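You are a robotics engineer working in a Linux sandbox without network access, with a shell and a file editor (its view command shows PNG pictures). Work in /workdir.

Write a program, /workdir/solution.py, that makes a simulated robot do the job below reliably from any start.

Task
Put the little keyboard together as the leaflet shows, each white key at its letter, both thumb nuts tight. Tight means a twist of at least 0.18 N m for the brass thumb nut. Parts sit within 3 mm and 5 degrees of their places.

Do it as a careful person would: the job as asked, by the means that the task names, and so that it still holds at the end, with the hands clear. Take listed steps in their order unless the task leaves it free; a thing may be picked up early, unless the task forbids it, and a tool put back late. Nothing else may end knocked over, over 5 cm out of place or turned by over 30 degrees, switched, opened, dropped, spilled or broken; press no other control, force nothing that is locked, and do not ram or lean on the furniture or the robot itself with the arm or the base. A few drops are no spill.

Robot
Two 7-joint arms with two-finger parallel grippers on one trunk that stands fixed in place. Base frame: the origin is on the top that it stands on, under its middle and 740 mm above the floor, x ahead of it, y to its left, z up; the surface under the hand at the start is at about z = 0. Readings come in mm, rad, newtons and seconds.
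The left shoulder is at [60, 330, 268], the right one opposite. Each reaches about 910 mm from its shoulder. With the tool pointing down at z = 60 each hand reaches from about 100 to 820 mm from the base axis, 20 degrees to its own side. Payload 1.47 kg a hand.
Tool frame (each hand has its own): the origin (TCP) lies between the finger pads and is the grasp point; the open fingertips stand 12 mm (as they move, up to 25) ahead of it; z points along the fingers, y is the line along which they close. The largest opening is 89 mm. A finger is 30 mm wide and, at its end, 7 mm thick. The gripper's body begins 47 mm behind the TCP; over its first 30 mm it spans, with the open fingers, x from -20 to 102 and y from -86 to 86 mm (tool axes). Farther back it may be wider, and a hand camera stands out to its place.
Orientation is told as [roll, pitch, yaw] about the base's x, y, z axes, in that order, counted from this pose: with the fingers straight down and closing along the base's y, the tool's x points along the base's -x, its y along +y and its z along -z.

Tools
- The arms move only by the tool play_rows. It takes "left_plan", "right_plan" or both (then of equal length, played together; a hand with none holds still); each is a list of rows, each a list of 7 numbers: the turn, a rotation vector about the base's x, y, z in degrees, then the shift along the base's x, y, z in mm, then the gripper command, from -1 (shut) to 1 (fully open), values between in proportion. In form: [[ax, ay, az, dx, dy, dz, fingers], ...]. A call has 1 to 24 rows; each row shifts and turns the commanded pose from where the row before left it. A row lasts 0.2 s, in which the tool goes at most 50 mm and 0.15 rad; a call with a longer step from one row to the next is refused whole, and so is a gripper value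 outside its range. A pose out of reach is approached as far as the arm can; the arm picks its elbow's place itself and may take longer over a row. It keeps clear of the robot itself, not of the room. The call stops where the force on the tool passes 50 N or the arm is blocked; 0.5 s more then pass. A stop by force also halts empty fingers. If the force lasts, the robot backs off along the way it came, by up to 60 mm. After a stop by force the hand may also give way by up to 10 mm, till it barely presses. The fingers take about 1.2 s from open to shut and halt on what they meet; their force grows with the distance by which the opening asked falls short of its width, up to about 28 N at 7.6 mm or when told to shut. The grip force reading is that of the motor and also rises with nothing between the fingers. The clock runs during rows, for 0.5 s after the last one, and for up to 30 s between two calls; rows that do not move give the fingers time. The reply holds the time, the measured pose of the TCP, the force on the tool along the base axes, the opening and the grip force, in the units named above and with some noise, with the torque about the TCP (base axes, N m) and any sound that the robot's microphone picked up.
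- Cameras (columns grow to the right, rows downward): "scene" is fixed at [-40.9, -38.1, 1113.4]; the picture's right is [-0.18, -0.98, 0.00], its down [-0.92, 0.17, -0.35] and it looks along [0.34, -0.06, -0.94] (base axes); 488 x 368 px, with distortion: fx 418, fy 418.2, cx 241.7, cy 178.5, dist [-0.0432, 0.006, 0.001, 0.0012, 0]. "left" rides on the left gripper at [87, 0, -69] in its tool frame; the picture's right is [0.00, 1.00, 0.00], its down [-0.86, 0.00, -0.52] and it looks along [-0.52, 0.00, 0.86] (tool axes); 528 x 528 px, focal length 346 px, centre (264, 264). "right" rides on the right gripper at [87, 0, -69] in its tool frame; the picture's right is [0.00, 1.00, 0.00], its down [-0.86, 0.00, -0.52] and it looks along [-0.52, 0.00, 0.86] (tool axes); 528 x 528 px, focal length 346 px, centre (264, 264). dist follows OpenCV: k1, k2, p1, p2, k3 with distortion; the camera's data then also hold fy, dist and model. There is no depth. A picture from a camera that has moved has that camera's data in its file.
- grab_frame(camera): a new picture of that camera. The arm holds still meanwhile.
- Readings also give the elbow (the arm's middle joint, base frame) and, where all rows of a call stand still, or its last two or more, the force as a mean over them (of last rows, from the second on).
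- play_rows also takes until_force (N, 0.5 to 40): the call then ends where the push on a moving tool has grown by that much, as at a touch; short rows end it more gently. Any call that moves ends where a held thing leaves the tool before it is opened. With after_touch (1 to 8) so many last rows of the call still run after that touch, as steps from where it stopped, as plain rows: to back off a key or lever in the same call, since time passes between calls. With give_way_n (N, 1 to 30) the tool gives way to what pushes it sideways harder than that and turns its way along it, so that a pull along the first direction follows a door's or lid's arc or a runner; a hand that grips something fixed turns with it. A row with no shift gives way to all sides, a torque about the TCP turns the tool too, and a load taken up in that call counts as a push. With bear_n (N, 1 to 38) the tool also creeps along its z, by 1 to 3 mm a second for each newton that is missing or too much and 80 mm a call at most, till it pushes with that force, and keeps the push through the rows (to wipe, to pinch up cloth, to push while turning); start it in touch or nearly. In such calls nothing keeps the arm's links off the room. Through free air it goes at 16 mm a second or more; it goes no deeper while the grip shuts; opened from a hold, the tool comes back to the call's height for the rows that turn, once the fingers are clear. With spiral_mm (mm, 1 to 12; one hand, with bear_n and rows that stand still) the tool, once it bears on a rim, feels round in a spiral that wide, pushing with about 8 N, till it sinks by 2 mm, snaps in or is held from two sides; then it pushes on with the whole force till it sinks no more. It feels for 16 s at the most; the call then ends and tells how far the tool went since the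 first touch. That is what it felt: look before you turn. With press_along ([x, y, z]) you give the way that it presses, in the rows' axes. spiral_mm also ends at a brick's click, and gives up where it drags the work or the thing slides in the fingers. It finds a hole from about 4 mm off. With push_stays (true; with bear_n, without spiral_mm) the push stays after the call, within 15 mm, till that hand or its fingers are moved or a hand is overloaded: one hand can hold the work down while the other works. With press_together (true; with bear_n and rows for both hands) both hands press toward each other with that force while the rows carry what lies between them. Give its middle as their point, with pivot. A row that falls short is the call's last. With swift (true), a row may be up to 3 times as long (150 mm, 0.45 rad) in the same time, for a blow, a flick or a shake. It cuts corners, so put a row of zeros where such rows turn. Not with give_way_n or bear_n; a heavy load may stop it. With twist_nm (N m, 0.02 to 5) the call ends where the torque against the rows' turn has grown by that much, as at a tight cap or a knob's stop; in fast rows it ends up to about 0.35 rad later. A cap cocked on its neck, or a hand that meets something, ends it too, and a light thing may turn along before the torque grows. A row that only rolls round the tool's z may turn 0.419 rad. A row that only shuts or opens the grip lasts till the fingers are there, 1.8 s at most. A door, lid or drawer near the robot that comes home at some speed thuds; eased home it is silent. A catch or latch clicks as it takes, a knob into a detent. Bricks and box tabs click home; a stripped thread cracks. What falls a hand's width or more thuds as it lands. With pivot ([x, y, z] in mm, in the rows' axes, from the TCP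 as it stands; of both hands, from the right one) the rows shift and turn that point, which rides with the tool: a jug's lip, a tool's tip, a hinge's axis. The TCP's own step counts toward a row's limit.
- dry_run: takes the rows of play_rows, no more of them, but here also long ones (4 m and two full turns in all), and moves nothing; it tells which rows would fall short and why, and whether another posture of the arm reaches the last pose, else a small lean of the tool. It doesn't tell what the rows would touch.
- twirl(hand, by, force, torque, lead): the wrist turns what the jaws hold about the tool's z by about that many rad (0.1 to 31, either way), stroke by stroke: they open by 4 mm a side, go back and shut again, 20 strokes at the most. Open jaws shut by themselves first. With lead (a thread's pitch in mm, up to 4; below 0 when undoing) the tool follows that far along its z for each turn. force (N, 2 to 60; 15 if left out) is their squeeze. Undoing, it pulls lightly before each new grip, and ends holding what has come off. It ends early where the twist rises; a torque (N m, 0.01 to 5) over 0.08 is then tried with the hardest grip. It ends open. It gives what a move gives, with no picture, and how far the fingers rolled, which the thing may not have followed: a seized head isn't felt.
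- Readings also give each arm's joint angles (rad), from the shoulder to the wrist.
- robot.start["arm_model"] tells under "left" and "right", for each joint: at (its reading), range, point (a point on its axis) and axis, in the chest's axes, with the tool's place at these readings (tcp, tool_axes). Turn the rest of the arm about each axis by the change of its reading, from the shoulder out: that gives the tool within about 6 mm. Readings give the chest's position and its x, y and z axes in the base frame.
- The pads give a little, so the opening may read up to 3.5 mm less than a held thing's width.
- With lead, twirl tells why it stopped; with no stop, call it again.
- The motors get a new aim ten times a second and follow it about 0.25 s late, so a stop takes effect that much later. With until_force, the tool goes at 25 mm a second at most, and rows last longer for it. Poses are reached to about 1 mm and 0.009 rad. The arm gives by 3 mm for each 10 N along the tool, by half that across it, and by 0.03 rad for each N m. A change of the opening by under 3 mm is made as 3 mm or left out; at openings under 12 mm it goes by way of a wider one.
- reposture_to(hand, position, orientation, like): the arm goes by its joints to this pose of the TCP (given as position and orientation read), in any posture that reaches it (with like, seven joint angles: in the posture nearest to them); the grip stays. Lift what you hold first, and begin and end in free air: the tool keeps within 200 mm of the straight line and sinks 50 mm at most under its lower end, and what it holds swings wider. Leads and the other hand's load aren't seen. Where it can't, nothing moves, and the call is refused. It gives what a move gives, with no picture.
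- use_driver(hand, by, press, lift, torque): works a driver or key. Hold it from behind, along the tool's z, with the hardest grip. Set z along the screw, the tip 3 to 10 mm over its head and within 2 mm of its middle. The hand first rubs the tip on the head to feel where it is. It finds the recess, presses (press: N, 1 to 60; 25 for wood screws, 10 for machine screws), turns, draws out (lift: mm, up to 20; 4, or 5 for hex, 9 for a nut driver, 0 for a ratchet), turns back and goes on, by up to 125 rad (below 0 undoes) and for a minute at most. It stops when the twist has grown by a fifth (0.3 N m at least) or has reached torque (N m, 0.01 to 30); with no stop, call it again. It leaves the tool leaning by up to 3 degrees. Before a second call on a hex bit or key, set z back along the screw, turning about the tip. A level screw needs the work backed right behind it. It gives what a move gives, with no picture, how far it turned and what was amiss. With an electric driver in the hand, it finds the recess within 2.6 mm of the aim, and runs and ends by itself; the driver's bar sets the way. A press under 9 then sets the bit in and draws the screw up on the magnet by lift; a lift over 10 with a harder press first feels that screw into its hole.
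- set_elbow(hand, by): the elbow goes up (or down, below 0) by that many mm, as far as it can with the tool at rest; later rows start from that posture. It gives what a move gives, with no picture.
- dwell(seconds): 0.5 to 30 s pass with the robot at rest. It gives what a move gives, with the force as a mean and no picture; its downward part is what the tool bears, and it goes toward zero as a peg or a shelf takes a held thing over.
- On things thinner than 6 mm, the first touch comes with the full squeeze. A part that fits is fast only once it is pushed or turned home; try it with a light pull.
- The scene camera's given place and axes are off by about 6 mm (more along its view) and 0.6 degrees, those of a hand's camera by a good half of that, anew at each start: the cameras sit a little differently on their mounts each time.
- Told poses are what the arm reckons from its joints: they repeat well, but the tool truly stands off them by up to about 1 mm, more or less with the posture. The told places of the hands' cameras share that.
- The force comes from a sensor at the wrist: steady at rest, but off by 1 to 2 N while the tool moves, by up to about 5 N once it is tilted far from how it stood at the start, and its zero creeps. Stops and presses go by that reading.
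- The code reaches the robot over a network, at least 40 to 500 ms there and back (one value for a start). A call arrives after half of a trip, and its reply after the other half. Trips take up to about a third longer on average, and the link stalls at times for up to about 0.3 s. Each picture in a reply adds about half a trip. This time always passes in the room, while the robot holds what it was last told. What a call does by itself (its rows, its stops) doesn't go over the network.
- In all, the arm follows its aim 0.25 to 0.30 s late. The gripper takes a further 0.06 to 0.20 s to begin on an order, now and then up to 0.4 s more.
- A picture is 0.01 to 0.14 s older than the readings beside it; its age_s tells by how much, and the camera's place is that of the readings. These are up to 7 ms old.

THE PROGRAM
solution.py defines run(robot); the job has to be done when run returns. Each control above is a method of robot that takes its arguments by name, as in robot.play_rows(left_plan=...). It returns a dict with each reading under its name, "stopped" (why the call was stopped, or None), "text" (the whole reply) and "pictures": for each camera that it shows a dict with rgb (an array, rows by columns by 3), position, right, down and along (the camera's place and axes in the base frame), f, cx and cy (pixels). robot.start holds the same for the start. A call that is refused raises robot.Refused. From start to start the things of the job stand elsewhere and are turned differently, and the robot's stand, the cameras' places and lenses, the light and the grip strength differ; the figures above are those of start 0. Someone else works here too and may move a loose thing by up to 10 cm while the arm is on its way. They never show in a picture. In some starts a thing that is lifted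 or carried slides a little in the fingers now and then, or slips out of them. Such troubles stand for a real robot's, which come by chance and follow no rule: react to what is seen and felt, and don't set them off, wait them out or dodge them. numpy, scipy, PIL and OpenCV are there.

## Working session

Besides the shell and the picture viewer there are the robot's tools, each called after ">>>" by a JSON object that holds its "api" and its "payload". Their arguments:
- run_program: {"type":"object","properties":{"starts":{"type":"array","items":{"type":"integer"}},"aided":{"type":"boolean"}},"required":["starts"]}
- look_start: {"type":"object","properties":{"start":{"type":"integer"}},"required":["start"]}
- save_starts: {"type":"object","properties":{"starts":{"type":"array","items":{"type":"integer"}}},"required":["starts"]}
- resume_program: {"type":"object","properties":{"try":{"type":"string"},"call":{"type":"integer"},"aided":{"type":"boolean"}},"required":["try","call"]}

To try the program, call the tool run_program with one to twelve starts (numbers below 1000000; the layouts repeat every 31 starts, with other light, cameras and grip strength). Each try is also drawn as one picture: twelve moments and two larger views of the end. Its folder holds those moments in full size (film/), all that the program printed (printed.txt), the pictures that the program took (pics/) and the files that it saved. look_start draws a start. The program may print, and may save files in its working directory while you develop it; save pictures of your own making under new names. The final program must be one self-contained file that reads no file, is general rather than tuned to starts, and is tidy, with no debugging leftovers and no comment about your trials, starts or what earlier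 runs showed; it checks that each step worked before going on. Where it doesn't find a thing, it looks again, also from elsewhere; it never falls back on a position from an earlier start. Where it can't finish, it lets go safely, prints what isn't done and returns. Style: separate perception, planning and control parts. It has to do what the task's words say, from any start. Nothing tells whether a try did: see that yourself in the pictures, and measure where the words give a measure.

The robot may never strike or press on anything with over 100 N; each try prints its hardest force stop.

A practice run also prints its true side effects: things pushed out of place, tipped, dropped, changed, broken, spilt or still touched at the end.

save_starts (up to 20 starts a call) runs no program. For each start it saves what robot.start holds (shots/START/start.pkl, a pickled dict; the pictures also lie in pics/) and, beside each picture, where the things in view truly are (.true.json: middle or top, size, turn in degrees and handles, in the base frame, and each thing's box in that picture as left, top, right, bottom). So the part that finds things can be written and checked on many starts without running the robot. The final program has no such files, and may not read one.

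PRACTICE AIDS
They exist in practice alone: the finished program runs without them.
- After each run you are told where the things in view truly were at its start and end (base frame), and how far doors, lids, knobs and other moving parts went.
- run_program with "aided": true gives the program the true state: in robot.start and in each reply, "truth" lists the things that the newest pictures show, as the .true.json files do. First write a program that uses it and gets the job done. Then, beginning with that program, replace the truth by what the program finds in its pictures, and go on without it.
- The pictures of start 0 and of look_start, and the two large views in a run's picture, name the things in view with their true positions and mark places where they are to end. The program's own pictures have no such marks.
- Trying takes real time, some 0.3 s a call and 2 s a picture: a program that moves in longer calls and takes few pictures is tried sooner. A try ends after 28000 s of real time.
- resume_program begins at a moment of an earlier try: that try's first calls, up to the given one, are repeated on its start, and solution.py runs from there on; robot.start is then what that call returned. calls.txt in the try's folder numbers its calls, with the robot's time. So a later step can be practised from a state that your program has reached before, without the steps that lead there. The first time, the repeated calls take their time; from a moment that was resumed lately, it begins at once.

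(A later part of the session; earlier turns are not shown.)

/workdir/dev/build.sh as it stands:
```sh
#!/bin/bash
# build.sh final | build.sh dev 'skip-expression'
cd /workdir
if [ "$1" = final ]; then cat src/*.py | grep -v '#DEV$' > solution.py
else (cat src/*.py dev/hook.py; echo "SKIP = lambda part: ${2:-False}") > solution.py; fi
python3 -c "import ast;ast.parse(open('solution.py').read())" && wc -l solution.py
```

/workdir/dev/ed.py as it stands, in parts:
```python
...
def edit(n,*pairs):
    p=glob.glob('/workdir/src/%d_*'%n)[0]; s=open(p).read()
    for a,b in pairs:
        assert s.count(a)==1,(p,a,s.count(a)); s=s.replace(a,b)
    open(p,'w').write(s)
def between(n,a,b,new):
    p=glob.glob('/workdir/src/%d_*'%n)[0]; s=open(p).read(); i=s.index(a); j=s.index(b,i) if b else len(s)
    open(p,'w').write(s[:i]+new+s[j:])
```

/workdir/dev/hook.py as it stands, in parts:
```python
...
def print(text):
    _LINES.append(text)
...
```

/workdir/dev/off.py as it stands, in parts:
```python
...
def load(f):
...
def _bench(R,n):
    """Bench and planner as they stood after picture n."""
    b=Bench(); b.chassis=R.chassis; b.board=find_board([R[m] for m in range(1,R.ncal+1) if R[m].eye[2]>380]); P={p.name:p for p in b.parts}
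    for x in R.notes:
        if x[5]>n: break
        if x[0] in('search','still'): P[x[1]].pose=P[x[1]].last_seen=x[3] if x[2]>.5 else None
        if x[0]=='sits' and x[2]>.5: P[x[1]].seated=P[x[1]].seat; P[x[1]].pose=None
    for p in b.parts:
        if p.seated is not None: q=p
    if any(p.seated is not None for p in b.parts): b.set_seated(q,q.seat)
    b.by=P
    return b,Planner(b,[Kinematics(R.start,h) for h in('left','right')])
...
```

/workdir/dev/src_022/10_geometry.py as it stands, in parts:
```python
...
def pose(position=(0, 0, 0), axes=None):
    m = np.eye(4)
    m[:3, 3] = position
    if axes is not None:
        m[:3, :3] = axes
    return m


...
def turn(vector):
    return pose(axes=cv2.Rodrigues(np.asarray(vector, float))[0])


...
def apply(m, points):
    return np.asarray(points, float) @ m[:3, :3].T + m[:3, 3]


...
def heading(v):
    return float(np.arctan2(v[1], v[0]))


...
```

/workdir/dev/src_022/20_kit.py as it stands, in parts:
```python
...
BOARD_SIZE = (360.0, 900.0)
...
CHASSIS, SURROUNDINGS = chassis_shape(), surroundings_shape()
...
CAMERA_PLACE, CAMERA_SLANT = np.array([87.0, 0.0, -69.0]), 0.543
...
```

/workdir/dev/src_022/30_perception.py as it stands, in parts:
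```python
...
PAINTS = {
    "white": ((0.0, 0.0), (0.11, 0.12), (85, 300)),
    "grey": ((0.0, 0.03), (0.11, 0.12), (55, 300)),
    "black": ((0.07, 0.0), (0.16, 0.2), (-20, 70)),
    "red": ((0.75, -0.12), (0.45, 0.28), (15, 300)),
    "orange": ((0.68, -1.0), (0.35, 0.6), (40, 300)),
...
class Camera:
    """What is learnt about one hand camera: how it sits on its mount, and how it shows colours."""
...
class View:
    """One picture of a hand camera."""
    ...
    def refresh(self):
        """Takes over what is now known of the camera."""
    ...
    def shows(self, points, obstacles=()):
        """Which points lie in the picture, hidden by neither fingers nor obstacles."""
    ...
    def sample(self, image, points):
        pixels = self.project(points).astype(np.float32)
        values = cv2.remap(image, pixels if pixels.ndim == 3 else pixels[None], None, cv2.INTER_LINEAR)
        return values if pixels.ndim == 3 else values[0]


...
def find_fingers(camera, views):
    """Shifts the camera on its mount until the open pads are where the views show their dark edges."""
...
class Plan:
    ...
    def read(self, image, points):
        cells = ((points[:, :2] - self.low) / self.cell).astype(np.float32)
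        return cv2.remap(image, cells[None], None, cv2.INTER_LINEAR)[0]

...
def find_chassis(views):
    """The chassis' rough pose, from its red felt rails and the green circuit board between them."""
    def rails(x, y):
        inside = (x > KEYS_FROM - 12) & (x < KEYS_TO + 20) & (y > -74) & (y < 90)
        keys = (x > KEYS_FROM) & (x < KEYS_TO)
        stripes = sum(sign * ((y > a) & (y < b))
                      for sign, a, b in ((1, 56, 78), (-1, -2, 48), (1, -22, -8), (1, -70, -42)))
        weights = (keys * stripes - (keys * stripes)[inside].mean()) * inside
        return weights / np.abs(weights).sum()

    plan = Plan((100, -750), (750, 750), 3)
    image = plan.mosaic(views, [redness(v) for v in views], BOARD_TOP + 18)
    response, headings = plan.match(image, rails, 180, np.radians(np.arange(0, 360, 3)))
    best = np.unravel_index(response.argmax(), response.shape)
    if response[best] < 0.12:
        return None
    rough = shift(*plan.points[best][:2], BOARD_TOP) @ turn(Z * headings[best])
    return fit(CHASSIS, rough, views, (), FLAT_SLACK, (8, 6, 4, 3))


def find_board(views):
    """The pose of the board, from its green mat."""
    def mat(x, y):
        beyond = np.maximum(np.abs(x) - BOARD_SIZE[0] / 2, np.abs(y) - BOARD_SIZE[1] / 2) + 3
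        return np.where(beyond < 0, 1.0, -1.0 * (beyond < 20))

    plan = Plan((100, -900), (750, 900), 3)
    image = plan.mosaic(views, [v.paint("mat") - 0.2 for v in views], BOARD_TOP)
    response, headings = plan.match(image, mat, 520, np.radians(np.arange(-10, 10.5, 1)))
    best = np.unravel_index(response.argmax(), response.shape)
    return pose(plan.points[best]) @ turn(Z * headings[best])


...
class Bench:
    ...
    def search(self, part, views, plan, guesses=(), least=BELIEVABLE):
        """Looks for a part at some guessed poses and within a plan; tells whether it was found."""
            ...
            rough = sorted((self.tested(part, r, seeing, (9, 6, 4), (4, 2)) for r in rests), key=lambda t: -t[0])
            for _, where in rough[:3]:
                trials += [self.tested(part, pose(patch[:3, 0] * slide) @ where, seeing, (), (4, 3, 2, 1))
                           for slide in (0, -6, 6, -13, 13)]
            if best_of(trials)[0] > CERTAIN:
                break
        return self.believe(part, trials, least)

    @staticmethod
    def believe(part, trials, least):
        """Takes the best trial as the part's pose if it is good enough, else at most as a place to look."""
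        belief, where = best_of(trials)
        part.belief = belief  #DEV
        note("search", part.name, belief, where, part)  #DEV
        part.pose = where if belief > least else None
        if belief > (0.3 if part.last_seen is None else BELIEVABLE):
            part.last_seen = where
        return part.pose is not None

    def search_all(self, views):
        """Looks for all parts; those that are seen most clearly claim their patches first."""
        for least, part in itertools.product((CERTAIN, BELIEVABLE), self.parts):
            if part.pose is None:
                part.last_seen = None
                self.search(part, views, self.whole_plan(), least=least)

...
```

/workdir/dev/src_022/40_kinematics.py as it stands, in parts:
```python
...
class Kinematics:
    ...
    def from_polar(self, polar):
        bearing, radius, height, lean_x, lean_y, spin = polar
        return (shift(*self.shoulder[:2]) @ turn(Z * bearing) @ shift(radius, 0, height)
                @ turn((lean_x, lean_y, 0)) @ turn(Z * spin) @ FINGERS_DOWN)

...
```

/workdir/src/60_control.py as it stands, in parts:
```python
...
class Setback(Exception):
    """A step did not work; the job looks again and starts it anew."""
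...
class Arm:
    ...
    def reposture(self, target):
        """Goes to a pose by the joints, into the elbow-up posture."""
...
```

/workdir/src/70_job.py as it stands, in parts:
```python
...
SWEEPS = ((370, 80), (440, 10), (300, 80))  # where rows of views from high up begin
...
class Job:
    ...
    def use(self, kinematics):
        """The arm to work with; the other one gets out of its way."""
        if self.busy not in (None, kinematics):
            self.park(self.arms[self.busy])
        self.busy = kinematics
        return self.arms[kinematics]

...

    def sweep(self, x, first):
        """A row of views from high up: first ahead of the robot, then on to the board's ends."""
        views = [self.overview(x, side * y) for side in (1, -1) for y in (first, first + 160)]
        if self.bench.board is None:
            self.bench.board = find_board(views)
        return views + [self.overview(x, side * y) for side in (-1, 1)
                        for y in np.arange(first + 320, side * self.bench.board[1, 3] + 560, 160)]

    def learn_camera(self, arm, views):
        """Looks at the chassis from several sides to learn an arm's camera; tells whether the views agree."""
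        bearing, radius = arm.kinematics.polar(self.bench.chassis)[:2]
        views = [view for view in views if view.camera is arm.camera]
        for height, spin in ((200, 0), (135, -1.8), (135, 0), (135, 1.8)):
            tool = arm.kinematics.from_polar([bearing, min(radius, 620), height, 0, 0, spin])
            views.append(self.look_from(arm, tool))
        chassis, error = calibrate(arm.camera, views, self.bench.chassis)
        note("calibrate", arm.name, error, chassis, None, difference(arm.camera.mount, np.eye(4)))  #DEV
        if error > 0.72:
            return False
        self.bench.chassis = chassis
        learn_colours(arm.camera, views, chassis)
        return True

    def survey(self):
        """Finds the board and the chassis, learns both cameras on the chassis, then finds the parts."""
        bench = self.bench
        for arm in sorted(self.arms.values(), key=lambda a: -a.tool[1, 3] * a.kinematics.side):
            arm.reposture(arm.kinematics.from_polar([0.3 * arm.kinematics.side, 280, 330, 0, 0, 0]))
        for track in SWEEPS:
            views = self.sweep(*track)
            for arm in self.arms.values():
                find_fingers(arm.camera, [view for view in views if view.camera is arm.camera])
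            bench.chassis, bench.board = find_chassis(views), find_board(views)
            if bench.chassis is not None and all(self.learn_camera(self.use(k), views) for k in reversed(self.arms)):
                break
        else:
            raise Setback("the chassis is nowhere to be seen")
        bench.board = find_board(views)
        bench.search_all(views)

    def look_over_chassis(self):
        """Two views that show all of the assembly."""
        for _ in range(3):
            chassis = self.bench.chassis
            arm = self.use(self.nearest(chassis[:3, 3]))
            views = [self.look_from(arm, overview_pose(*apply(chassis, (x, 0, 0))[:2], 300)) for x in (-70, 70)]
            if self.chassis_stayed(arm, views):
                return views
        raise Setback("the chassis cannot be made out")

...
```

View /workdir/v/a.png

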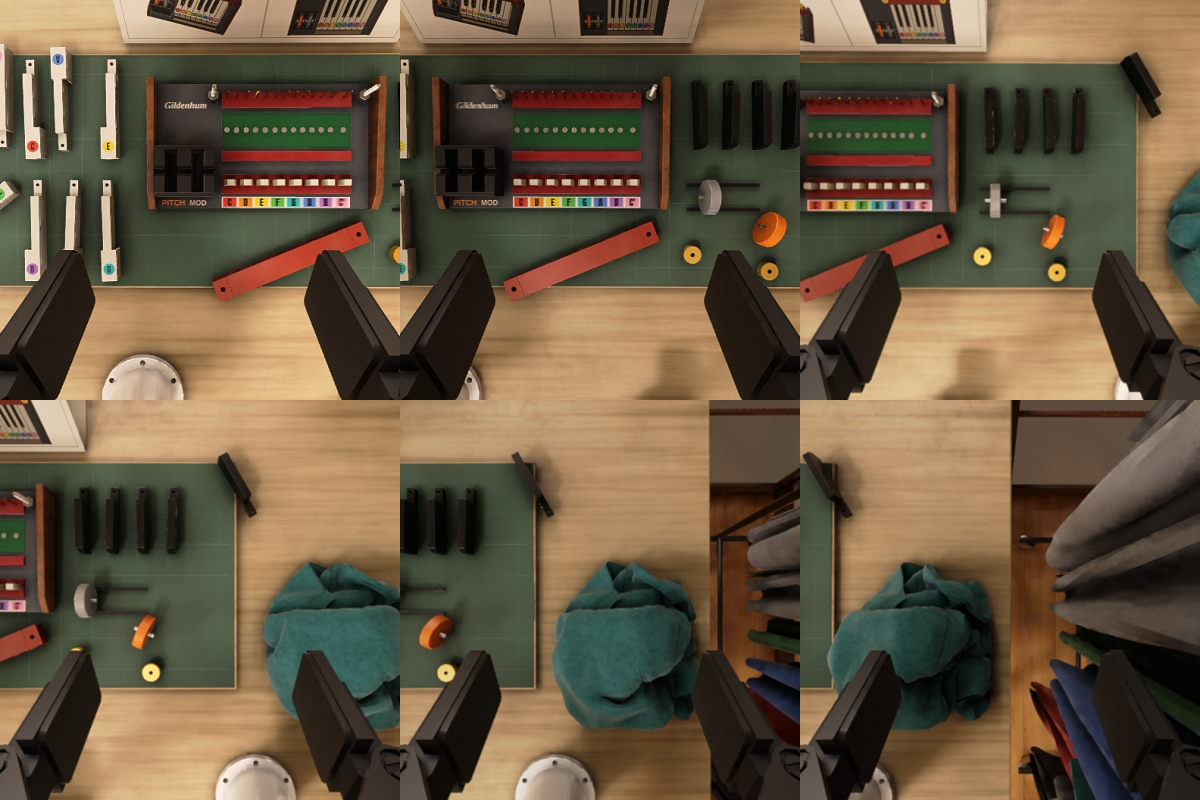

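```bash
cd /workdir; sed -n 1,150p src/30_perception.py; grep -n "^class Plan" -A45 src/30_perception.py; grep -n "def learn_colours" -A22 src/30_perception.py; sed -n 116,130p src/20_kit.py
```

```text
# =============================================================================
# Perception
# =============================================================================

# For each paint: the middle and spread of log(red / green) and log(blue / green), and its brightness.
PAINTS = {
    "white": ((0.0, 0.0), (0.11, 0.12), (85, 300)),
    "grey": ((0.0, 0.03), (0.11, 0.12), (55, 300)),
    "black": ((0.07, 0.0), (0.16, 0.2), (-20, 70)),
    "red": ((0.75, -0.12), (0.45, 0.28), (15, 300)),
    "orange": ((0.68, -1.0), (0.35, 0.6), (40, 300)),
    "brass": ((0.16, -0.85), (0.24, 0.52), (50, 300)),
    "mat": ((-0.24, -0.14), (0.17, 0.16), (20, 200)),
}
PALEST = {"B": 0.5, "C'": 0.4}  # the share of its label's saturation that a sticker keeps in glare, if not 0.55
IVORY = np.array([1.04, 1.0, 0.93], np.float32)
ON_THE_KEYS = 55.0  # about how high a part lies that has fallen onto the assembly
GLINT = 0.4  # how much a bright colourless spot counts as shiny black

# How far a fit may shift and turn a thing that lies flat, is kept level, is left free, or sits in its seat.
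FLAT_SLACK = (10, 10, 0.1, 1e-4, 1e-4, 0.1)
LEVEL_SLACK = (20, 20, 0.2, 0.005, 0.005, 0.5)
LOOSE_SLACK = (20, 20, 4, 0.15, 0.15, 0.5)
SEAT_SLACK = (1, 1, 1, 0.02, 0.02, 0.02)

# How much of a thing's outline the views must bear out.
CERTAIN, BELIEVABLE, CHASSIS_SEEN = 0.74, 0.52, 0.55
CLUTTER = 0.1  # how much more, among the many edges of the assembly


class Camera:
    """What is learnt about one hand camera: how it sits on its mount, and how it shows colours."""

    def __init__(self):
        self.told_place, self.mount = None, np.eye(4)
        self.gains = np.ones(3, np.float32)
        self.letter_hues = self.letter_saturations = None


class View:
    """One picture of a hand camera."""

    def __init__(self, picture, camera, tool, opening):
        self.camera, self.opening = camera, opening
        self.image = np.asarray(picture["rgb"], np.float32)
        self.focal = picture["f"]
        self.centre = np.array([picture["cx"], picture["cy"]]) - 0.5
        u, _, vt = np.linalg.svd(np.c_[picture["right"], picture["down"], picture["along"]])
        self.told = pose(picture["position"], u @ vt)
        if camera.told_place is None:
            camera.told_place = inverse(tool) @ self.told
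        self.tool = self.told @ inverse(camera.told_place)
        self.size = np.array(self.image.shape[1::-1])
        self.refresh()

    def refresh(self):
        """Takes over what is now known of the camera."""
        self.pose = self.told @ self.camera.mount
        self.eye = self.pose[:3, 3]
        self.paints = {}
        hand = self.silhouette(finger_solids(round(self.opening)), self.tool)
        hand[-30:] = 1
        self.clear = 1 - cv2.dilate(hand, np.ones((5, 5), np.uint8))

    def balanced(self):
        return cv2.GaussianBlur(self.image, (0, 0), 0.8) * self.camera.gains

    def paint(self, name):
        """How much each pixel looks like a paint, or like the sticker of a letter."""
        if name not in self.paints:
            likeness = self.like_sticker(name) if name in WHITE_LANES else self.like_paint(name)
            if name == "black":
                likeness = np.maximum(likeness, GLINT * self.paint("grey"))
            self.paints[name] = likeness.astype(np.float32)
        return self.paints[name]

    def like_paint(self, name):
        middle, spread, (darkest, brightest) = PAINTS[name]
        colours = self.balanced()
        chroma = np.log((colours[..., ::2] + 8) / (colours[..., 1:2] + 8))
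        chroma[self.image.min(2) > 235] = 0
        light = colours.mean(2)
        return (np.clip(np.minimum(light - darkest, brightest - light) / 20 + 0.5, 0, 1)
                / (1 + (((chroma - middle) / spread) ** 2).sum(2) ** 3))

    def like_sticker(self, letter):
        """Goes by the nearest hue on the chassis' label; pink whose red is clipped would come out violet."""
        hue, saturation, value = cv2.split(cv2.cvtColor(self.balanced(), cv2.COLOR_RGB2HSV))
        red, green, blue = cv2.split(cv2.GaussianBlur(self.image, (0, 0), 0.8))
        hue[(hue > 270) & (hue < 320) & (red > 225) & (red - blue > (red - green) / 3)] = 320
        index = list(WHITE_LANES).index(letter)
        off = np.abs(wrap(np.radians(hue[..., None] - self.camera.letter_hues)))
        return ((off.argmin(2) == index) & (off[..., index] < 0.4) & (value > 80) & (self.image.min(2) < 240)
                & (saturation > PALEST.get(letter, 0.55) * self.camera.letter_saturations[index]))

    def scale(self, point):
        """Pixels for each mm at a point."""
        return self.focal / max(np.linalg.norm(point - self.eye), 60)

    def local(self, points):
        return (points - self.eye) @ self.pose[:3, :3]

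    def project(self, points):
        local = self.local(points)
        return self.centre + self.focal * local[..., :2] / np.maximum(local[..., 2:], 1)

    def silhouette(self, solids, where):
        mask = np.zeros(self.image.shape[:2], np.uint8)
        for solid in solids:
            corners = np.clip(self.project(apply(where, solid.corners)), -4000, 4000)
            cv2.fillConvexPoly(mask, cv2.convexHull(np.round(corners).astype(np.int32)), 1)
        return mask

    def shows(self, points, obstacles=()):
        """Which points lie in the picture, hidden by neither fingers nor obstacles."""
        pixels = np.round(self.project(points)).astype(int)
        seen = ((pixels > 3) & (pixels < self.size - 4)).all(-1)
        seen[seen] = self.clear[pixels[seen][:, 1], pixels[seen][:, 0]] > 0
        for body, where in obstacles:
            if seen.any():
                back = inverse(where)
                starts = apply(back, points[seen])
                seen[seen] = body.leaves(starts, apply(back, self.eye) - starts) == 0
        return seen

    def sample(self, image, points):
        pixels = self.project(points).astype(np.float32)
        values = cv2.remap(image, pixels if pixels.ndim == 3 else pixels[None], None, cv2.INTER_LINEAR)
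        return values if pixels.ndim == 3 else values[0]


class Edges:
    """Points on the edges of a thing, as they fall in one view."""

    def __init__(self, view, points, tangents, where):
        self.view, self.points, self.tangents = view, apply(where, points), tangents @ where[:3, :3].T
        self.pixels = view.project(self.points)
        self.along = unit(view.project(self.points + self.tangents) - self.pixels)
        self.normals = self.along[:, ::-1] * (1, -1)

    def __len__(self):
        return len(self.points)

    def profiles(self, image, offsets):
        grid = self.pixels[:, None] + offsets[:, None] * self.normals[:, None]
        return sum(cv2.remap(image, (grid + k * self.along[:, None]).astype(np.float32), None,
                             cv2.INTER_CUBIC, borderMode=cv2.BORDER_REPLICATE)
                   for k in (-1.5, -0.5, 0.5, 1.5)) / 4
308:class Plan:
309-    """A grid over a stretch of the bench, to look at it from straight above."""
310-
311-    def __init__(self, low, high, cell):
312-        self.low, self.cell = np.array(low, float), cell
313-        self.points = np.stack(np.meshgrid(np.arange(low[0], high[0], cell),
314-                                           np.arange(low[1], high[1], cell), [0.0]), -1)[:, :, 0]
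315-
316-    def layers(self, views, images, height):
317-        """Each image laid on the grid at a height, and where its view shows that."""
318-        points = self.points + np.asarray(height)[..., None] * Z
319-        return (np.array([view.sample(image, points) for view, image in zip(views, images)]),
320-                np.array([view.shows(points) for view in views]))
321-
322-    def mosaic(self, views, images, height):
323-        values, seen = self.layers(views, images, height)
324-        return ((values * seen).sum(0) / np.maximum(seen.sum(0), 1)).astype(np.float32)
325-
326-    def read(self, image, points):
327-        cells = ((points[:, :2] - self.low) / self.cell).astype(np.float32)
328-        return cv2.remap(image, cells[None], None, cv2.INTER_LINEAR)[0]
329-
330-    def match(self, image, pattern, radius, headings):
331-        """The best response at each cell to a pattern(x, y) of weights, and its heading."""
332-        ticks = self.cell * np.arange(-(radius // self.cell), radius // self.cell + 1)
333-        x, y = np.meshgrid(ticks, ticks)
334-        responses = np.array([
335-            cv2.filter2D(image, -1, pattern(c * x + s * y, c * y - s * x).astype(np.float32),
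336-                         borderType=cv2.BORDER_CONSTANT)
337-            for c, s in zip(np.cos(headings), np.sin(headings))])
338-        return responses.max(0), headings[responses.argmax(0)]
339-
340-
341-def redness(view):
342-    red, green, _ = cv2.split(view.balanced())
343-    return (red - green) / (red + green + 20)
344-
345-
346-def find_chassis(views):
347-    """The chassis' rough pose, from its red felt rails and the green circuit board between them."""
348-    def rails(x, y):
349-        inside = (x > KEYS_FROM - 12) & (x < KEYS_TO + 20) & (y > -74) & (y < 90)
350-        keys = (x > KEYS_FROM) & (x < KEYS_TO)
351-        stripes = sum(sign * ((y > a) & (y < b))
352-                      for sign, a, b in ((1, 56, 78), (-1, -2, 48), (1, -22, -8), (1, -70, -42)))
353-        weights = (keys * stripes - (keys * stripes)[inside].mean()) * inside
247:def learn_colours(camera, views, chassis):
248-    """Takes the colour cast from the chassis' ivory guide posts, and the letters' hues from its label."""
249-    def colours(points):
250-        points = apply(chassis, points)
251-        return np.vstack([v.sample(v.image, points)[v.shows(points, [(CHASSIS, chassis)])] for v in views])
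252-
253-    white = colours([(head_x(letter) + x, -54.2, 31.5) for letter in WHITE_LANES for x in (-2, 0, 2)])
254-    white = white[white.max(1) <= max(235, np.percentile(white.max(1), 25))]
255-    camera.gains = np.median(white[:, 1:2] / white, 0) * IVORY
256-    labels = [np.median(colours([(head_x(letter) + x, y, 15) for x in (-7.5, 7.5) for y in range(-88, -76, 2)]), 0)
257-              for letter in WHITE_LANES]
258-    labels = cv2.cvtColor(np.array([labels]) * camera.gains, cv2.COLOR_RGB2HSV)[0]
259-    camera.letter_hues, camera.letter_saturations, _ = labels.T
260-    for view in views:
261-        view.refresh()
262-
263-
264-def find_fingers(camera, views):
265-    """Shifts the camera on its mount until the open pads are where the views show their dark edges."""
266-    view = views[0]
267-    light = cv2.GaussianBlur(np.mean([np.log(v.image.mean(2) + 10) for v in views], 0), (0, 0), 1.0)
268-    points, _, outwards = pad_edges(view.opening)
269-    shifts = np.array(list(itertools.product(np.arange(-12, 12.1, 0.75), np.arange(-12, 12.1, 0.75), range(-16, 17))))

def surroundings_shape():
    """The board with its rack, the bench with what borders it, and the leaflet, in the board's frame."""
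    depth, width = np.array(BOARD_SIZE) / 2
    leaflet = [(depth + x, y, z) for x, z in ((24, 0), (160, 270), (200, 270), (200, 0)) for y in (-195, 240)]
    borders = [box((-900, 900), (s * BENCH_ENDS, s * 1200), (0, 200), "rounded") for s in (-1, 1)]
    borders.append(box((BENCH_BACK, 900), (-1200, 1200), (0, 900), "rounded"))
    return Shape([box((-depth, depth), (-width, width), (0, BOARD_TOP)),
                  box((-60, -18), (-300, -195), (BOARD_TOP, BOARD_TOP + 4)),
                  box((-900, 900), (-1200, 1200), (-300, 0), "rounded"), Solid(leaflet), *borders], spacing=8.0)


CHASSIS, SURROUNDINGS = chassis_shape(), surroundings_shape()
SHOULDERS = np.array([(60.0, 330.0), (60.0, -330.0)])
STAND = Shape([cylinder((*place, 160), 66, 320) for place in SHOULDERS] + [cylinder((10, 0, 500), 50, 1000)],
```

```bash
cd /workdir; cat > dev/srv.py <<'EOF'
# survey views of any run, from its pics folder
exec(open('/workdir/dev/off.py').read())
import json
def first_views(d,n):
    cams={h:Camera() for h in('left','right')}; V=[]
    F=sorted([f for f in glob.glob(d+'/pics/*t.png') if not f.split('/')[-1].startswith('000')],key=lambda f:int(f.split('/')[-1].split('_')[0]))[:n]
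    for f in F:
        j=json.load(open(f[:-4]+'.json')); j['rgb']=cv2.imread(f)[...,::-1]; h=f.split('_')[-1][:-4]
        told=pose(j['position'],np.c_[j['right'],j['down'],j['along']])
        s,c=np.sin(CAMERA_SLANT),np.cos(CAMERA_SLANT)
        tool=told@np.linalg.inv(pose(CAMERA_PLACE,np.c_[(0,1,0),(-c,0,-s),(-s,0,c)]))
        v=View(j,cams[h],tool,88.8); v.hand=h; V.append(v)
    return V,cams
def truth_chassis(d):
    L=int(d.split('start')[-1])%31
    for f in glob.glob('/workdir/shots/%d/**/*scene*true.json'%L,recursive=True):
        T=json.load(open(f)); T=T if isinstance(T,list) else T.get('things',T)
        return [t for t in T if t['name']=='keyboard chassis'][0]
RUNS=[d for d in sorted(glob.glob('/workdir/runs/0*')) if d.split('/')[-1][:3] in('013','014','015','016','019','020','021','022','028','029')]
EOF
cat > dev/t31.py <<'EOF'
exec(open('/workdir/dev/srv.py').read())
from multiprocessing import Pool
def one(d):
    V,c=first_views(d,4); b=find_board(V); ch=find_chassis(V); t=truth_chassis(d)
    pts=np.array([(x,t['centre'][1]+y,11.) for x in (250,270,290) for y in range(-150,150,10)])-(445-min(t['centre'][0],445),0,0)
    chroma=[]
    for h in c:
        col=np.vstack([v.sample(v.image,pts)[v.shows(pts)] for v in V if v.hand==h]); m=np.median(col,0) if len(col) else np.ones(3)
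        chroma+=np.log((m[::2]+8)/(m[1]+8)).round(2).tolist()
    return '%s board %5.0f %5.0f %4.0f | chassis err %s | true %s | %s'%(d.split('/')[-1].replace('start',''),*b[:2,3],np.degrees(heading(b[:3,0])),None if ch is None else (ch[:2,3]-t['centre'][:2]).round(),t['centre'][:2],np.round(chroma,2))
print('\n'.join(Pool().map(one,RUNS)))
EOF
nproc; time python3 dev/t31.py > /tmp/t31.txt; wc -l /tmp/t31.txt; grep 029_ /tmp/t31.txt; python3 - <<'EOF'
import re
print('--- off')
for l in open('/tmp/t31.txt'):
    by=float(l.split()[3]); ty=float(re.search(r'true \[.*?, (.*?)\]',l).group(1))
    if abs(by-ty)>25 or 'None' in l: print(l,end='')
EOF
```

```text
2
100 /tmp/t31.txt
029_250 board   409   153    0 | chassis err [-0. -6.] | true [445.0, 150.0] | [-0.09 -0.25 -0.12 -0.28]
029_251 board   409  -147   -1 | chassis err [-4. -1.] | true [445.0, -150.0] | [-0.1  -0.16 -0.27 -0.1 ]
029_255 board   358  -462   -8 | chassis err [ 4. -2.] | true [445.0, 150.0] | [-0.03 -0.27 -0.03 -0.28]
029_259 board   415   198   -1 | chassis err [3. 2.] | true [445.0, 200.0] | [-0.16 -0.08 -0.23 -0.09]
029_263 board   412    51    0 | chassis err [-1.  1.] | true [445.0, 50.0] | [-0.19 -0.18 -0.24 -0.18]
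029_264 board   412    96   -1 | chassis err [ 2. -1.] | true [445.0, 100.0] | [-0.18 -0.13 -0.25 -0.1 ]
029_276 board   409   192    0 | chassis err [-0. -5.] | true [445.0, 200.0] | [-0.21 -0.16 -0.21 -0.19]
029_283 board   415   150    0 | chassis err [ 4. -1.] | true [445.0, 150.0] | [-0.21 -0.15 -0.21 -0.18]
029_292 board   409   150    0 | chassis err [-2. -4.] | true [445.0, 150.0] | [-0.21 -0.11 -0.24 -0.13]
029_293 board   412  -144    0 | chassis err [1. 3.] | true [445.0, -150.0] | [-0.1  -0.26 -0.2  -0.2 ]
029_297 board   406   147    0 | chassis err [-7.  2.] | true [443.0, 134.0] | [-0.16 -0.22 -0.27 -0.15]
029_309 board   418  -249    1 | chassis err [8. 2.] | true [445.0, -250.0] | [-0.21 -0.23 -0.2  -0.28]
--- off
029_255 board   358  -462   -8 | chassis err [ 4. -2.] | true [445.0, 150.0] | [-0.03 -0.27 -0.03 -0.28]
real	1m4.062s
user	1m52.702s
sys	0m6.778s
```

```bash
cd /workdir; python3 - <<'EOF'
import cv2,numpy as np,glob
def runs(L): return [d for d in sorted(glob.glob('runs/0*')) if d[5:8] in('012','013','014','015','016','019','020','021','022','028','029') and int(d.split('start')[-1])%31==L]
rows=[]
for L in (7,30,5):
    F=glob.glob('shots/%d/pics/*scene.png'%L)+[d+'/pics/000_scene.png' for d in runs(L)][-3:]
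    print(F)
    ims=[cv2.resize(cv2.imread(f),(400,300)) for f in F]
    while len(ims)<4: ims.append(ims[0]*0)
    rows.append(np.hstack(ims))
cv2.imwrite('v/a.png',np.vstack(rows))
EOF
```

```text
['shots/7/pics/000_scene.png', 'runs/016_start224/pics/000_scene.png', 'runs/021_start1154/pics/000_scene.png', 'runs/029_start255/pics/000_scene.png']
['shots/30/pics/000_scene.png', 'runs/021_start1177/pics/000_scene.png', 'runs/022_start278/pics/000_scene.png', 'runs/029_start309/pics/000_scene.png']
['shots/5/pics/000_scene.png', 'runs/012_start160/pics/000_scene.png', 'runs/013_start191/pics/000_scene.png', 'runs/028_start253/pics/000_scene.png']
```

View /workdir/v/a.png

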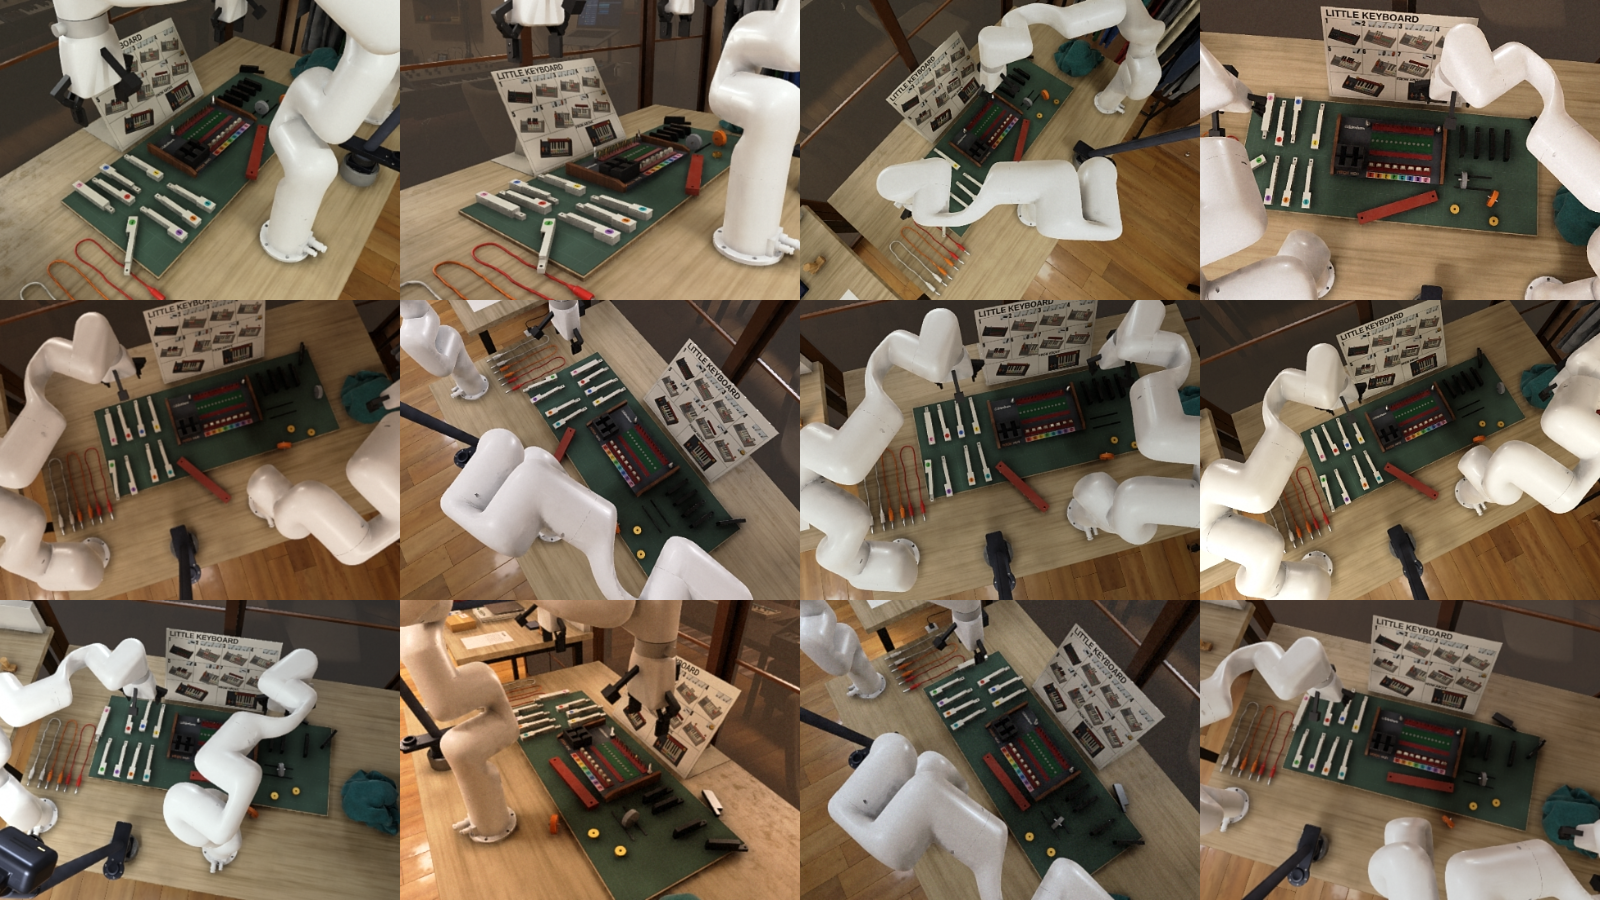

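```bash
cd /workdir; cp -r src dev/src_028; python3 - <<'EOF'
exec(open('dev/ed.py').read())
edit(30,('def learn_colours(camera, views, chassis):','''def guess_cast(camera, views, chassis):
    """Takes a first guess at the colour cast from the mat round the chassis."""
    ring = apply(chassis, [(x, y, 0) for x in range(-220, 221, 10) for y in range(-120, 121, 10)
                           if abs(x) > 180 or abs(y) > 105])
    colours = np.vstack([v.sample(v.image, ring)[v.shows(ring, [(CHASSIS, chassis)])] for v in views])
    if len(colours) > 30:
        mat = np.maximum(np.median(colours, 0), 1)
        camera.gains[::2] = (np.exp(PAINTS["mat"][0]) * (mat[1] + 8) - 8) / mat[::2]
        for view in views:
            view.refresh()


def learn_colours(camera, views, chassis):'''),
('''def find_board(views):
    """The pose of the board, from its green mat."""''','''def find_board(views, chassis):
    """The pose of the board on which the chassis stands, from its green mat."""'''),
('''    best = np.unravel_index(response.argmax(), response.shape)
    return pose(plan.points[best]) @ turn(Z * headings[best])''','''    play = np.array(BOARD_SIZE) / 2 - CHASSIS.corners[:, 1::-1].max(0) + 20
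    response[(np.abs(plan.points - chassis[:3, 3])[..., :2] > play).any(-1)] = -np.inf
    best = np.unravel_index(response.argmax(), response.shape)
    return pose(plan.points[best]) @ turn(Z * headings[best])'''))
edit(70,('''        if self.bench.board is None:
            self.bench.board = find_board(views)
''','''        if self.bench.board is None:
            chassis = self.chassis_in(views)
            for arm in self.arms.values():
                guess_cast(arm.camera, arm.camera.own(views), chassis)
            self.bench.board = find_board(views, chassis)
'''),
('''    def sweep(self, x, first):''','''    @staticmethod
    def chassis_in(views):
        chassis = find_chassis(views)
        if chassis is None:
            raise Setback("the chassis is nowhere to be seen")
        return chassis

    def sweep(self, x, first):'''),
('''learn an arm's camera; tells whether the views agree."""''','''learn an arm's camera."""'''),
('        views = [view for view in views if view.camera is arm.camera]\n','        views = arm.camera.own(views)\n'),
('''        if error > 0.72:
            return False
        self.bench.chassis = chassis
        learn_colours(arm.camera, views, chassis)
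        return True
''','''        if error > 0.72:
            raise Setback("the views of the chassis do not agree")
        self.bench.chassis = chassis
        learn_colours(arm.camera, views, chassis)
'''))
between(70,'    def survey(self):','    def look_over_chassis','''    def survey_along(self, track):
        """Finds the board and the chassis, learns both cameras on the chassis, then finds the parts."""
        bench, bench.board = self.bench, None
        for arm in sorted(self.arms.values(), key=lambda a: -a.tool[1, 3] * a.kinematics.side):
            arm.reposture(arm.kinematics.from_polar([0.3 * arm.kinematics.side, 280, 330, 0, 0, 0]))
        views = self.sweep(*track)
        for arm in self.arms.values():
            find_fingers(arm.camera, arm.camera.own(views))
        bench.chassis = self.chassis_in(views)
        for kinematics in reversed(self.arms):
            self.learn_camera(self.use(kinematics), views)
        bench.board = find_board(views, bench.chassis)
        bench.search_all(views)

    def survey(self):
        for track in SWEEPS:
            try:
                self.survey_along(track)
                return
            except Setback as setback:
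                print(f"Looking over the bench: {setback}")
        raise Setback("the bench cannot be made out")

'''.replace('bench, bench.board = self.bench, None\n','bench = self.bench\n        bench.board = None\n'))
edit(30,('''        self.letter_hues = self.letter_saturations = None
''','''        self.letter_hues = self.letter_saturations = None

    def own(self, views):
        return [view for view in views if view.camera is self]
'''))
EOF
sed -i 's/find_board(\[R\[m\] for m in range(1,R.ncal+1) if R\[m\].eye\[2\]>380\])/find_board([R[m] for m in range(1,R.ncal+1) if R[m].eye[2]>380],R.chassis)/' dev/off.py
grep -n "def find_fingers" -A46 src/30_perception.py
cat > dev/t32.py <<'EOF'
exec(open('/workdir/dev/srv.py').read())
from multiprocessing import Pool
def one(a):
    d,g=a
    V,c=first_views(d,4); t=truth_chassis(d)
    for v in V: v.image=np.clip(v.image*np.float32(g),0,255)
    ch=find_chassis(V)
    if ch is None: return d,g,None
    for cam in c.values(): guess_cast(cam,cam.own(V),ch)
    b=find_board(V,ch)
    return d,g,(b[0,3],b[1,3]-t['centre'][1],np.degrees(heading(b[:3,0])),np.linalg.norm(ch[:2,3]-t['centre'][:2]))
print(np.array(BOARD_SIZE) / 2 - CHASSIS.corners[:, 1::-1].max(0) + 20)
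G=[(1.3,1,.75),(.75,1,1.3),(1.2,1,1.2),(.8,1,.8),(.5,.5,.5),(1.6,1.6,1.6)]
jobs=[(d,(1,1,1)) for d in RUNS]+[(d,g) for d in RUNS[-24::3]+[RUNS[-10]] for g in G]
R=Pool().map(one,jobs)
for g in [(1,1,1)]+G:
    A=np.array([r[2] for r in R if r[1]==g and r[2]]); print(g,'none',sum(r[2] is None for r in R if r[1]==g),'n',len(A),A.min(0).round(),A.max(0).round())
print([r for r in R if '255' in r[0]][0])
EOF
time python3 dev/t32.py
```

```text
279:def find_fingers(camera, views):
280-    """Shifts the camera on its mount until the open pads are where the views show their dark edges."""
281-    view = views[0]
282-    light = cv2.GaussianBlur(np.mean([np.log(v.image.mean(2) + 10) for v in views], 0), (0, 0), 1.0)
283-    points, _, outwards = pad_edges(view.opening)
284-    shifts = np.array(list(itertools.product(np.arange(-12, 12.1, 0.75), np.arange(-12, 12.1, 0.75), range(-16, 17))))
285-    moves = (shifts @ view.pose[:3, :3].T)[:, None]
286-    seen = [apply(view.tool, points + 2 * side * outwards) - moves for side in (1, -1)]
287-    contrast = np.concatenate([np.minimum(view.sample(light, outer) - view.sample(light, inner), 1).mean(1)
288-                               for outer, inner in zip(*(np.array_split(s, 4) for s in seen))])
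289-    camera.mount = camera.mount @ pose(shifts[contrast.argmax()])
290-    for view in views:
291-        view.refresh()
292-
293-
294-def calibrate(camera, views, chassis):
295-    """Finds how the camera sits on its mount from views of the chassis and the open pads.
296-
297-    Gives the chassis' pose and the error that is left, in pixels.
298-    """
299-    stiffness = np.diag(1 / np.array([20, 20, 0.02, 1e-4, 1e-4, 0.2, 2, 2, 2, 0.005, 0.005, 0.005]) ** 2)
300-    for reach in (10, 8, 6, 6, 4, 3, 2, 2):
301-        rows, offsets, weights = [], [], []
302-        for view in views:
303-            outline, pads = Outline(view, CHASSIS, chassis), Edges(view, *pad_edges(view.opening)[:2], view.tool)
304-            for edges, span, weight in ((outline, min(reach, reach * 200 / view.eye[2]), 1), (pads, 2.5, 8)):
305-                if len(edges) > 60:
306-                    offset, contrast = edges.find_edges(max(2, span))
307-                    g, axes = edges.gradients(), view.pose[:3, :3]
308-                    rows.append(np.c_[np.c_[g, np.cross(edges.points - chassis[:3, 3], g)] * (edges is outline),
309-                                      -g @ axes, -np.cross(edges.points - view.eye, g) @ axes])
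310-                    offsets.append(offset)
311-                    weights.append(weight * np.minimum(contrast / 0.25, 1))
312-        offsets, weights = np.concatenate(offsets), np.concatenate(weights)
313-        level = shift(*chassis[:2, 3], BOARD_TOP) @ turn(Z * heading(chassis[:3, 0]))
314-        pull = np.r_[difference(level, chassis), difference(np.eye(4), camera.mount)]
315-        step = robust_step(np.vstack(rows), offsets, weights, reach / 5, stiffness, pull)
316-        chassis = nudged(chassis, step[:6])
317-        camera.mount = camera.mount @ nudged(np.eye(4), step[6:])
318-        for view in views:
319-            view.refresh()
320-    return chassis, float(np.median(np.abs(offsets[weights > 0.5])))
321-
322-
323-class Plan:
324-    """A grid over a stretch of the bench, to look at it from straight above."""
325-
[107. 303.]
(1, 1, 1) none 0 n 100 [358. -16.  -1.   0.] [418.  16.   1.   8.]
(1.3, 1, 0.75) none 0 n 9 [361.  -8.  -1.   3.] [415.   9.   0.   6.]
(0.75, 1, 1.3) none 0 n 9 [361.  -8.  -1.   3.] [415.   9.   0.   6.]
(1.2, 1, 1.2) none 0 n 9 [361.  -8.  -1.   3.] [415.   9.   0.   6.]
(0.8, 1, 0.8) none 0 n 9 [361.  -8.  -1.   3.] [415.   9.   0.   6.]
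(0.5, 0.5, 0.5) none 0 n 9 [361.  -8.  -1.   3.] [412.   9.   0.   6.]
(1.6, 1.6, 1.6) none 0 n 9 [361.  -8.  -1.   3.] [415.   9.   0.   6.]
('/workdir/runs/029_start255', (1, 1, 1), (np.float64(412.0), np.float64(0.0), np.float64(-1.0), np.float64(4.149974791185633)))
real	2m18.520s
user	3m45.834s
sys	0m15.316s
```

```bash
cd /workdir; dev/build.sh final; awk 'length>120' solution.py; cp solution.py dev/final_030.py; df -h /workdir | tail -1
```

```text
2203 solution.py
/dev/vda        252G   18G   64G  22% /
```

>>> {"api": "save_starts", "payload": {"starts": [2000,2001,2002,2003,2004,2005,2006,2007,2008,2009,2010,2011,2012,2013,2014,2015,2016,2017,2018,2019]}}

```text
shots/2000: start.pkl, pics/000_scene.true.json, pics/000_right.true.json, pics/000_left.true.json
shots/2001: start.pkl, pics/000_scene.true.json, pics/000_right.true.json, pics/000_left.true.json
shots/2002: start.pkl, pics/000_scene.true.json, pics/000_right.true.json, pics/000_left.true.json
shots/2003: start.pkl, pics/000_scene.true.json, pics/000_right.true.json, pics/000_left.true.json
shots/2004: start.pkl, pics/000_scene.true.json, pics/000_right.true.json, pics/000_left.true.json
shots/2005: start.pkl, pics/000_scene.true.json, pics/000_right.true.json, pics/000_left.true.json
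shots/2006: start.pkl, pics/000_scene.true.json, pics/000_right.true.json, pics/000_left.true.json
shots/2007: start.pkl, pics/000_scene.true.json, pics/000_right.true.json, pics/000_left.true.json
shots/2008: start.pkl, pics/000_scene.true.json, pics/000_right.true.json, pics/000_left.true.json
shots/2009: start.pkl, pics/000_scene.true.json, pics/000_right.true.json, pics/000_left.true.json
shots/2010: start.pkl, pics/000_scene.true.json, pics/000_right.true.json, pics/000_left.true.json
shots/2011: start.pkl, pics/000_scene.true.json, pics/000_right.true.json, pics/000_left.true.json
shots/2012: start.pkl, pics/000_scene.true.json, pics/000_right.true.json, pics/000_left.true.json
shots/2013: start.pkl, pics/000_scene.true.json, pics/000_right.true.json, pics/000_left.true.json
shots/2014: start.pkl, pics/000_scene.true.json, pics/000_right.true.json, pics/000_left.true.json
shots/2015: start.pkl, pics/000_scene.true.json, pics/000_right.true.json, pics/000_left.true.json
shots/2016: start.pkl, pics/000_scene.true.json, pics/000_right.true.json, pics/000_left.true.json
shots/2017: start.pkl, pics/000_scene.true.json, pics/000_right.true.json, pics/000_left.true.json
shots/2018: start.pkl, pics/000_scene.true.json, pics/000_right.true.json, pics/000_left.true.json
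shots/2019: start.pkl, pics/000_scene.true.json, pics/000_right.true.json, pics/000_left.true.json
```

>>> {"api": "save_starts", "payload": {"starts": [2020,2021,2022,2023,2024,2025,2026,2027,2028,2029,2030,2031,2032,2033,2034,2035,2036,2037,2038,2039]}}

```text
shots/2020: start.pkl, pics/000_scene.true.json, pics/000_right.true.json, pics/000_left.true.json
shots/2021: start.pkl, pics/000_scene.true.json, pics/000_right.true.json, pics/000_left.true.json
shots/2022: start.pkl, pics/000_scene.true.json, pics/000_right.true.json, pics/000_left.true.json
shots/2023: start.pkl, pics/000_scene.true.json, pics/000_right.true.json, pics/000_left.true.json
shots/2024: start.pkl, pics/000_scene.true.json, pics/000_right.true.json, pics/000_left.true.json
shots/2025: start.pkl, pics/000_scene.true.json, pics/000_right.true.json, pics/000_left.true.json
shots/2026: start.pkl, pics/000_scene.true.json, pics/000_right.true.json, pics/000_left.true.json
shots/2027: start.pkl, pics/000_scene.true.json, pics/000_right.true.json, pics/000_left.true.json
shots/2028: start.pkl, pics/000_scene.true.json, pics/000_right.true.json, pics/000_left.true.json
shots/2029: start.pkl, pics/000_scene.true.json, pics/000_right.true.json, pics/000_left.true.json
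shots/2030: start.pkl, pics/000_scene.true.json, pics/000_right.true.json, pics/000_left.true.json
shots/2031: start.pkl, pics/000_scene.true.json, pics/000_right.true.json, pics/000_left.true.json
shots/2032: start.pkl, pics/000_scene.true.json, pics/000_right.true.json, pics/000_left.true.json
shots/2033: start.pkl, pics/000_scene.true.json, pics/000_right.true.json, pics/000_left.true.json
shots/2034: start.pkl, pics/000_scene.true.json, pics/000_right.true.json, pics/000_left.true.json
shots/2035: start.pkl, pics/000_scene.true.json, pics/000_right.true.json, pics/000_left.true.json
shots/2036: start.pkl, pics/000_scene.true.json, pics/000_right.true.json, pics/000_left.true.json
shots/2037: start.pkl, pics/000_scene.true.json, pics/000_right.true.json, pics/000_left.true.json
shots/2038: start.pkl, pics/000_scene.true.json, pics/000_right.true.json, pics/000_left.true.json
shots/2039: start.pkl, pics/000_scene.true.json, pics/000_right.true.json, pics/000_left.true.json
```

>>> {"api": "save_starts", "payload": {"starts": [2040,2041,2042,2043,2044,2045,2046,2047,2048,2049,2050,2051,2052,2053,2054,2055,2056,2057,2058,2059]}}

```text
shots/2040: start.pkl, pics/000_scene.true.json, pics/000_right.true.json, pics/000_left.true.json
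shots/2041: start.pkl, pics/000_scene.true.json, pics/000_right.true.json, pics/000_left.true.json
shots/2042: start.pkl, pics/000_scene.true.json, pics/000_right.true.json, pics/000_left.true.json
shots/2043: start.pkl, pics/000_scene.true.json, pics/000_right.true.json, pics/000_left.true.json
shots/2044: start.pkl, pics/000_scene.true.json, pics/000_right.true.json, pics/000_left.true.json
shots/2045: start.pkl, pics/000_scene.true.json, pics/000_right.true.json, pics/000_left.true.json
shots/2046: start.pkl, pics/000_scene.true.json, pics/000_right.true.json, pics/000_left.true.json
shots/2047: start.pkl, pics/000_scene.true.json, pics/000_right.true.json, pics/000_left.true.json
shots/2048: start.pkl, pics/000_scene.true.json, pics/000_right.true.json, pics/000_left.true.json
shots/2049: start.pkl, pics/000_scene.true.json, pics/000_right.true.json, pics/000_left.true.json
shots/2050: start.pkl, pics/000_scene.true.json, pics/000_right.true.json, pics/000_left.true.json
shots/2051: start.pkl, pics/000_scene.true.json, pics/000_right.true.json, pics/000_left.true.json
shots/2052: start.pkl, pics/000_scene.true.json, pics/000_right.true.json, pics/000_left.true.json
shots/2053: start.pkl, pics/000_scene.true.json, pics/000_right.true.json, pics/000_left.true.json
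shots/2054: start.pkl, pics/000_scene.true.json, pics/000_right.true.json, pics/000_left.true.json
shots/2055: start.pkl, pics/000_scene.true.json, pics/000_right.true.json, pics/000_left.true.json
shots/2056: start.pkl, pics/000_scene.true.json, pics/000_right.true.json, pics/000_left.true.json
shots/2057: start.pkl, pics/000_scene.true.json, pics/000_right.true.json, pics/000_left.true.json
shots/2058: start.pkl, pics/000_scene.true.json, pics/000_right.true.json, pics/000_left.true.json
shots/2059: start.pkl, pics/000_scene.true.json, pics/000_right.true.json, pics/000_left.true.json
```

>>> {"api": "save_starts", "payload": {"starts": [2060,2061,2062,2063,2064,2065,2066,2067,2068,2069,2070,2071,2072,2073,2074,2075,2076,2077,2078,2079]}}

```text
shots/2060: start.pkl, pics/000_scene.true.json, pics/000_right.true.json, pics/000_left.true.json
shots/2061: start.pkl, pics/000_scene.true.json, pics/000_right.true.json, pics/000_left.true.json
shots/2062: start.pkl, pics/000_scene.true.json, pics/000_right.true.json, pics/000_left.true.json
shots/2063: start.pkl, pics/000_scene.true.json, pics/000_right.true.json, pics/000_left.true.json
shots/2064: start.pkl, pics/000_scene.true.json, pics/000_right.true.json, pics/000_left.true.json
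shots/2065: start.pkl, pics/000_scene.true.json, pics/000_right.true.json, pics/000_left.true.json
shots/2066: start.pkl, pics/000_scene.true.json, pics/000_right.true.json, pics/000_left.true.json
shots/2067: start.pkl, pics/000_scene.true.json, pics/000_right.true.json, pics/000_left.true.json
shots/2068: start.pkl, pics/000_scene.true.json, pics/000_right.true.json, pics/000_left.true.json
shots/2069: start.pkl, pics/000_scene.true.json, pics/000_right.true.json, pics/000_left.true.json
shots/2070: start.pkl, pics/000_scene.true.json, pics/000_right.true.json, pics/000_left.true.json
shots/2071: start.pkl, pics/000_scene.true.json, pics/000_right.true.json, pics/000_left.true.json
shots/2072: start.pkl, pics/000_scene.true.json, pics/000_right.true.json, pics/000_left.true.json
shots/2073: start.pkl, pics/000_scene.true.json, pics/000_right.true.json, pics/000_left.true.json
shots/2074: start.pkl, pics/000_scene.true.json, pics/000_right.true.json, pics/000_left.true.json
shots/2075: start.pkl, pics/000_scene.true.json, pics/000_right.true.json, pics/000_left.true.json
shots/2076: start.pkl, pics/000_scene.true.json, pics/000_right.true.json, pics/000_left.true.json
shots/2077: start.pkl, pics/000_scene.true.json, pics/000_right.true.json, pics/000_left.true.json
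shots/2078: start.pkl, pics/000_scene.true.json, pics/000_right.true.json, pics/000_left.true.json
shots/2079: start.pkl, pics/000_scene.true.json, pics/000_right.true.json, pics/000_left.true.json
```

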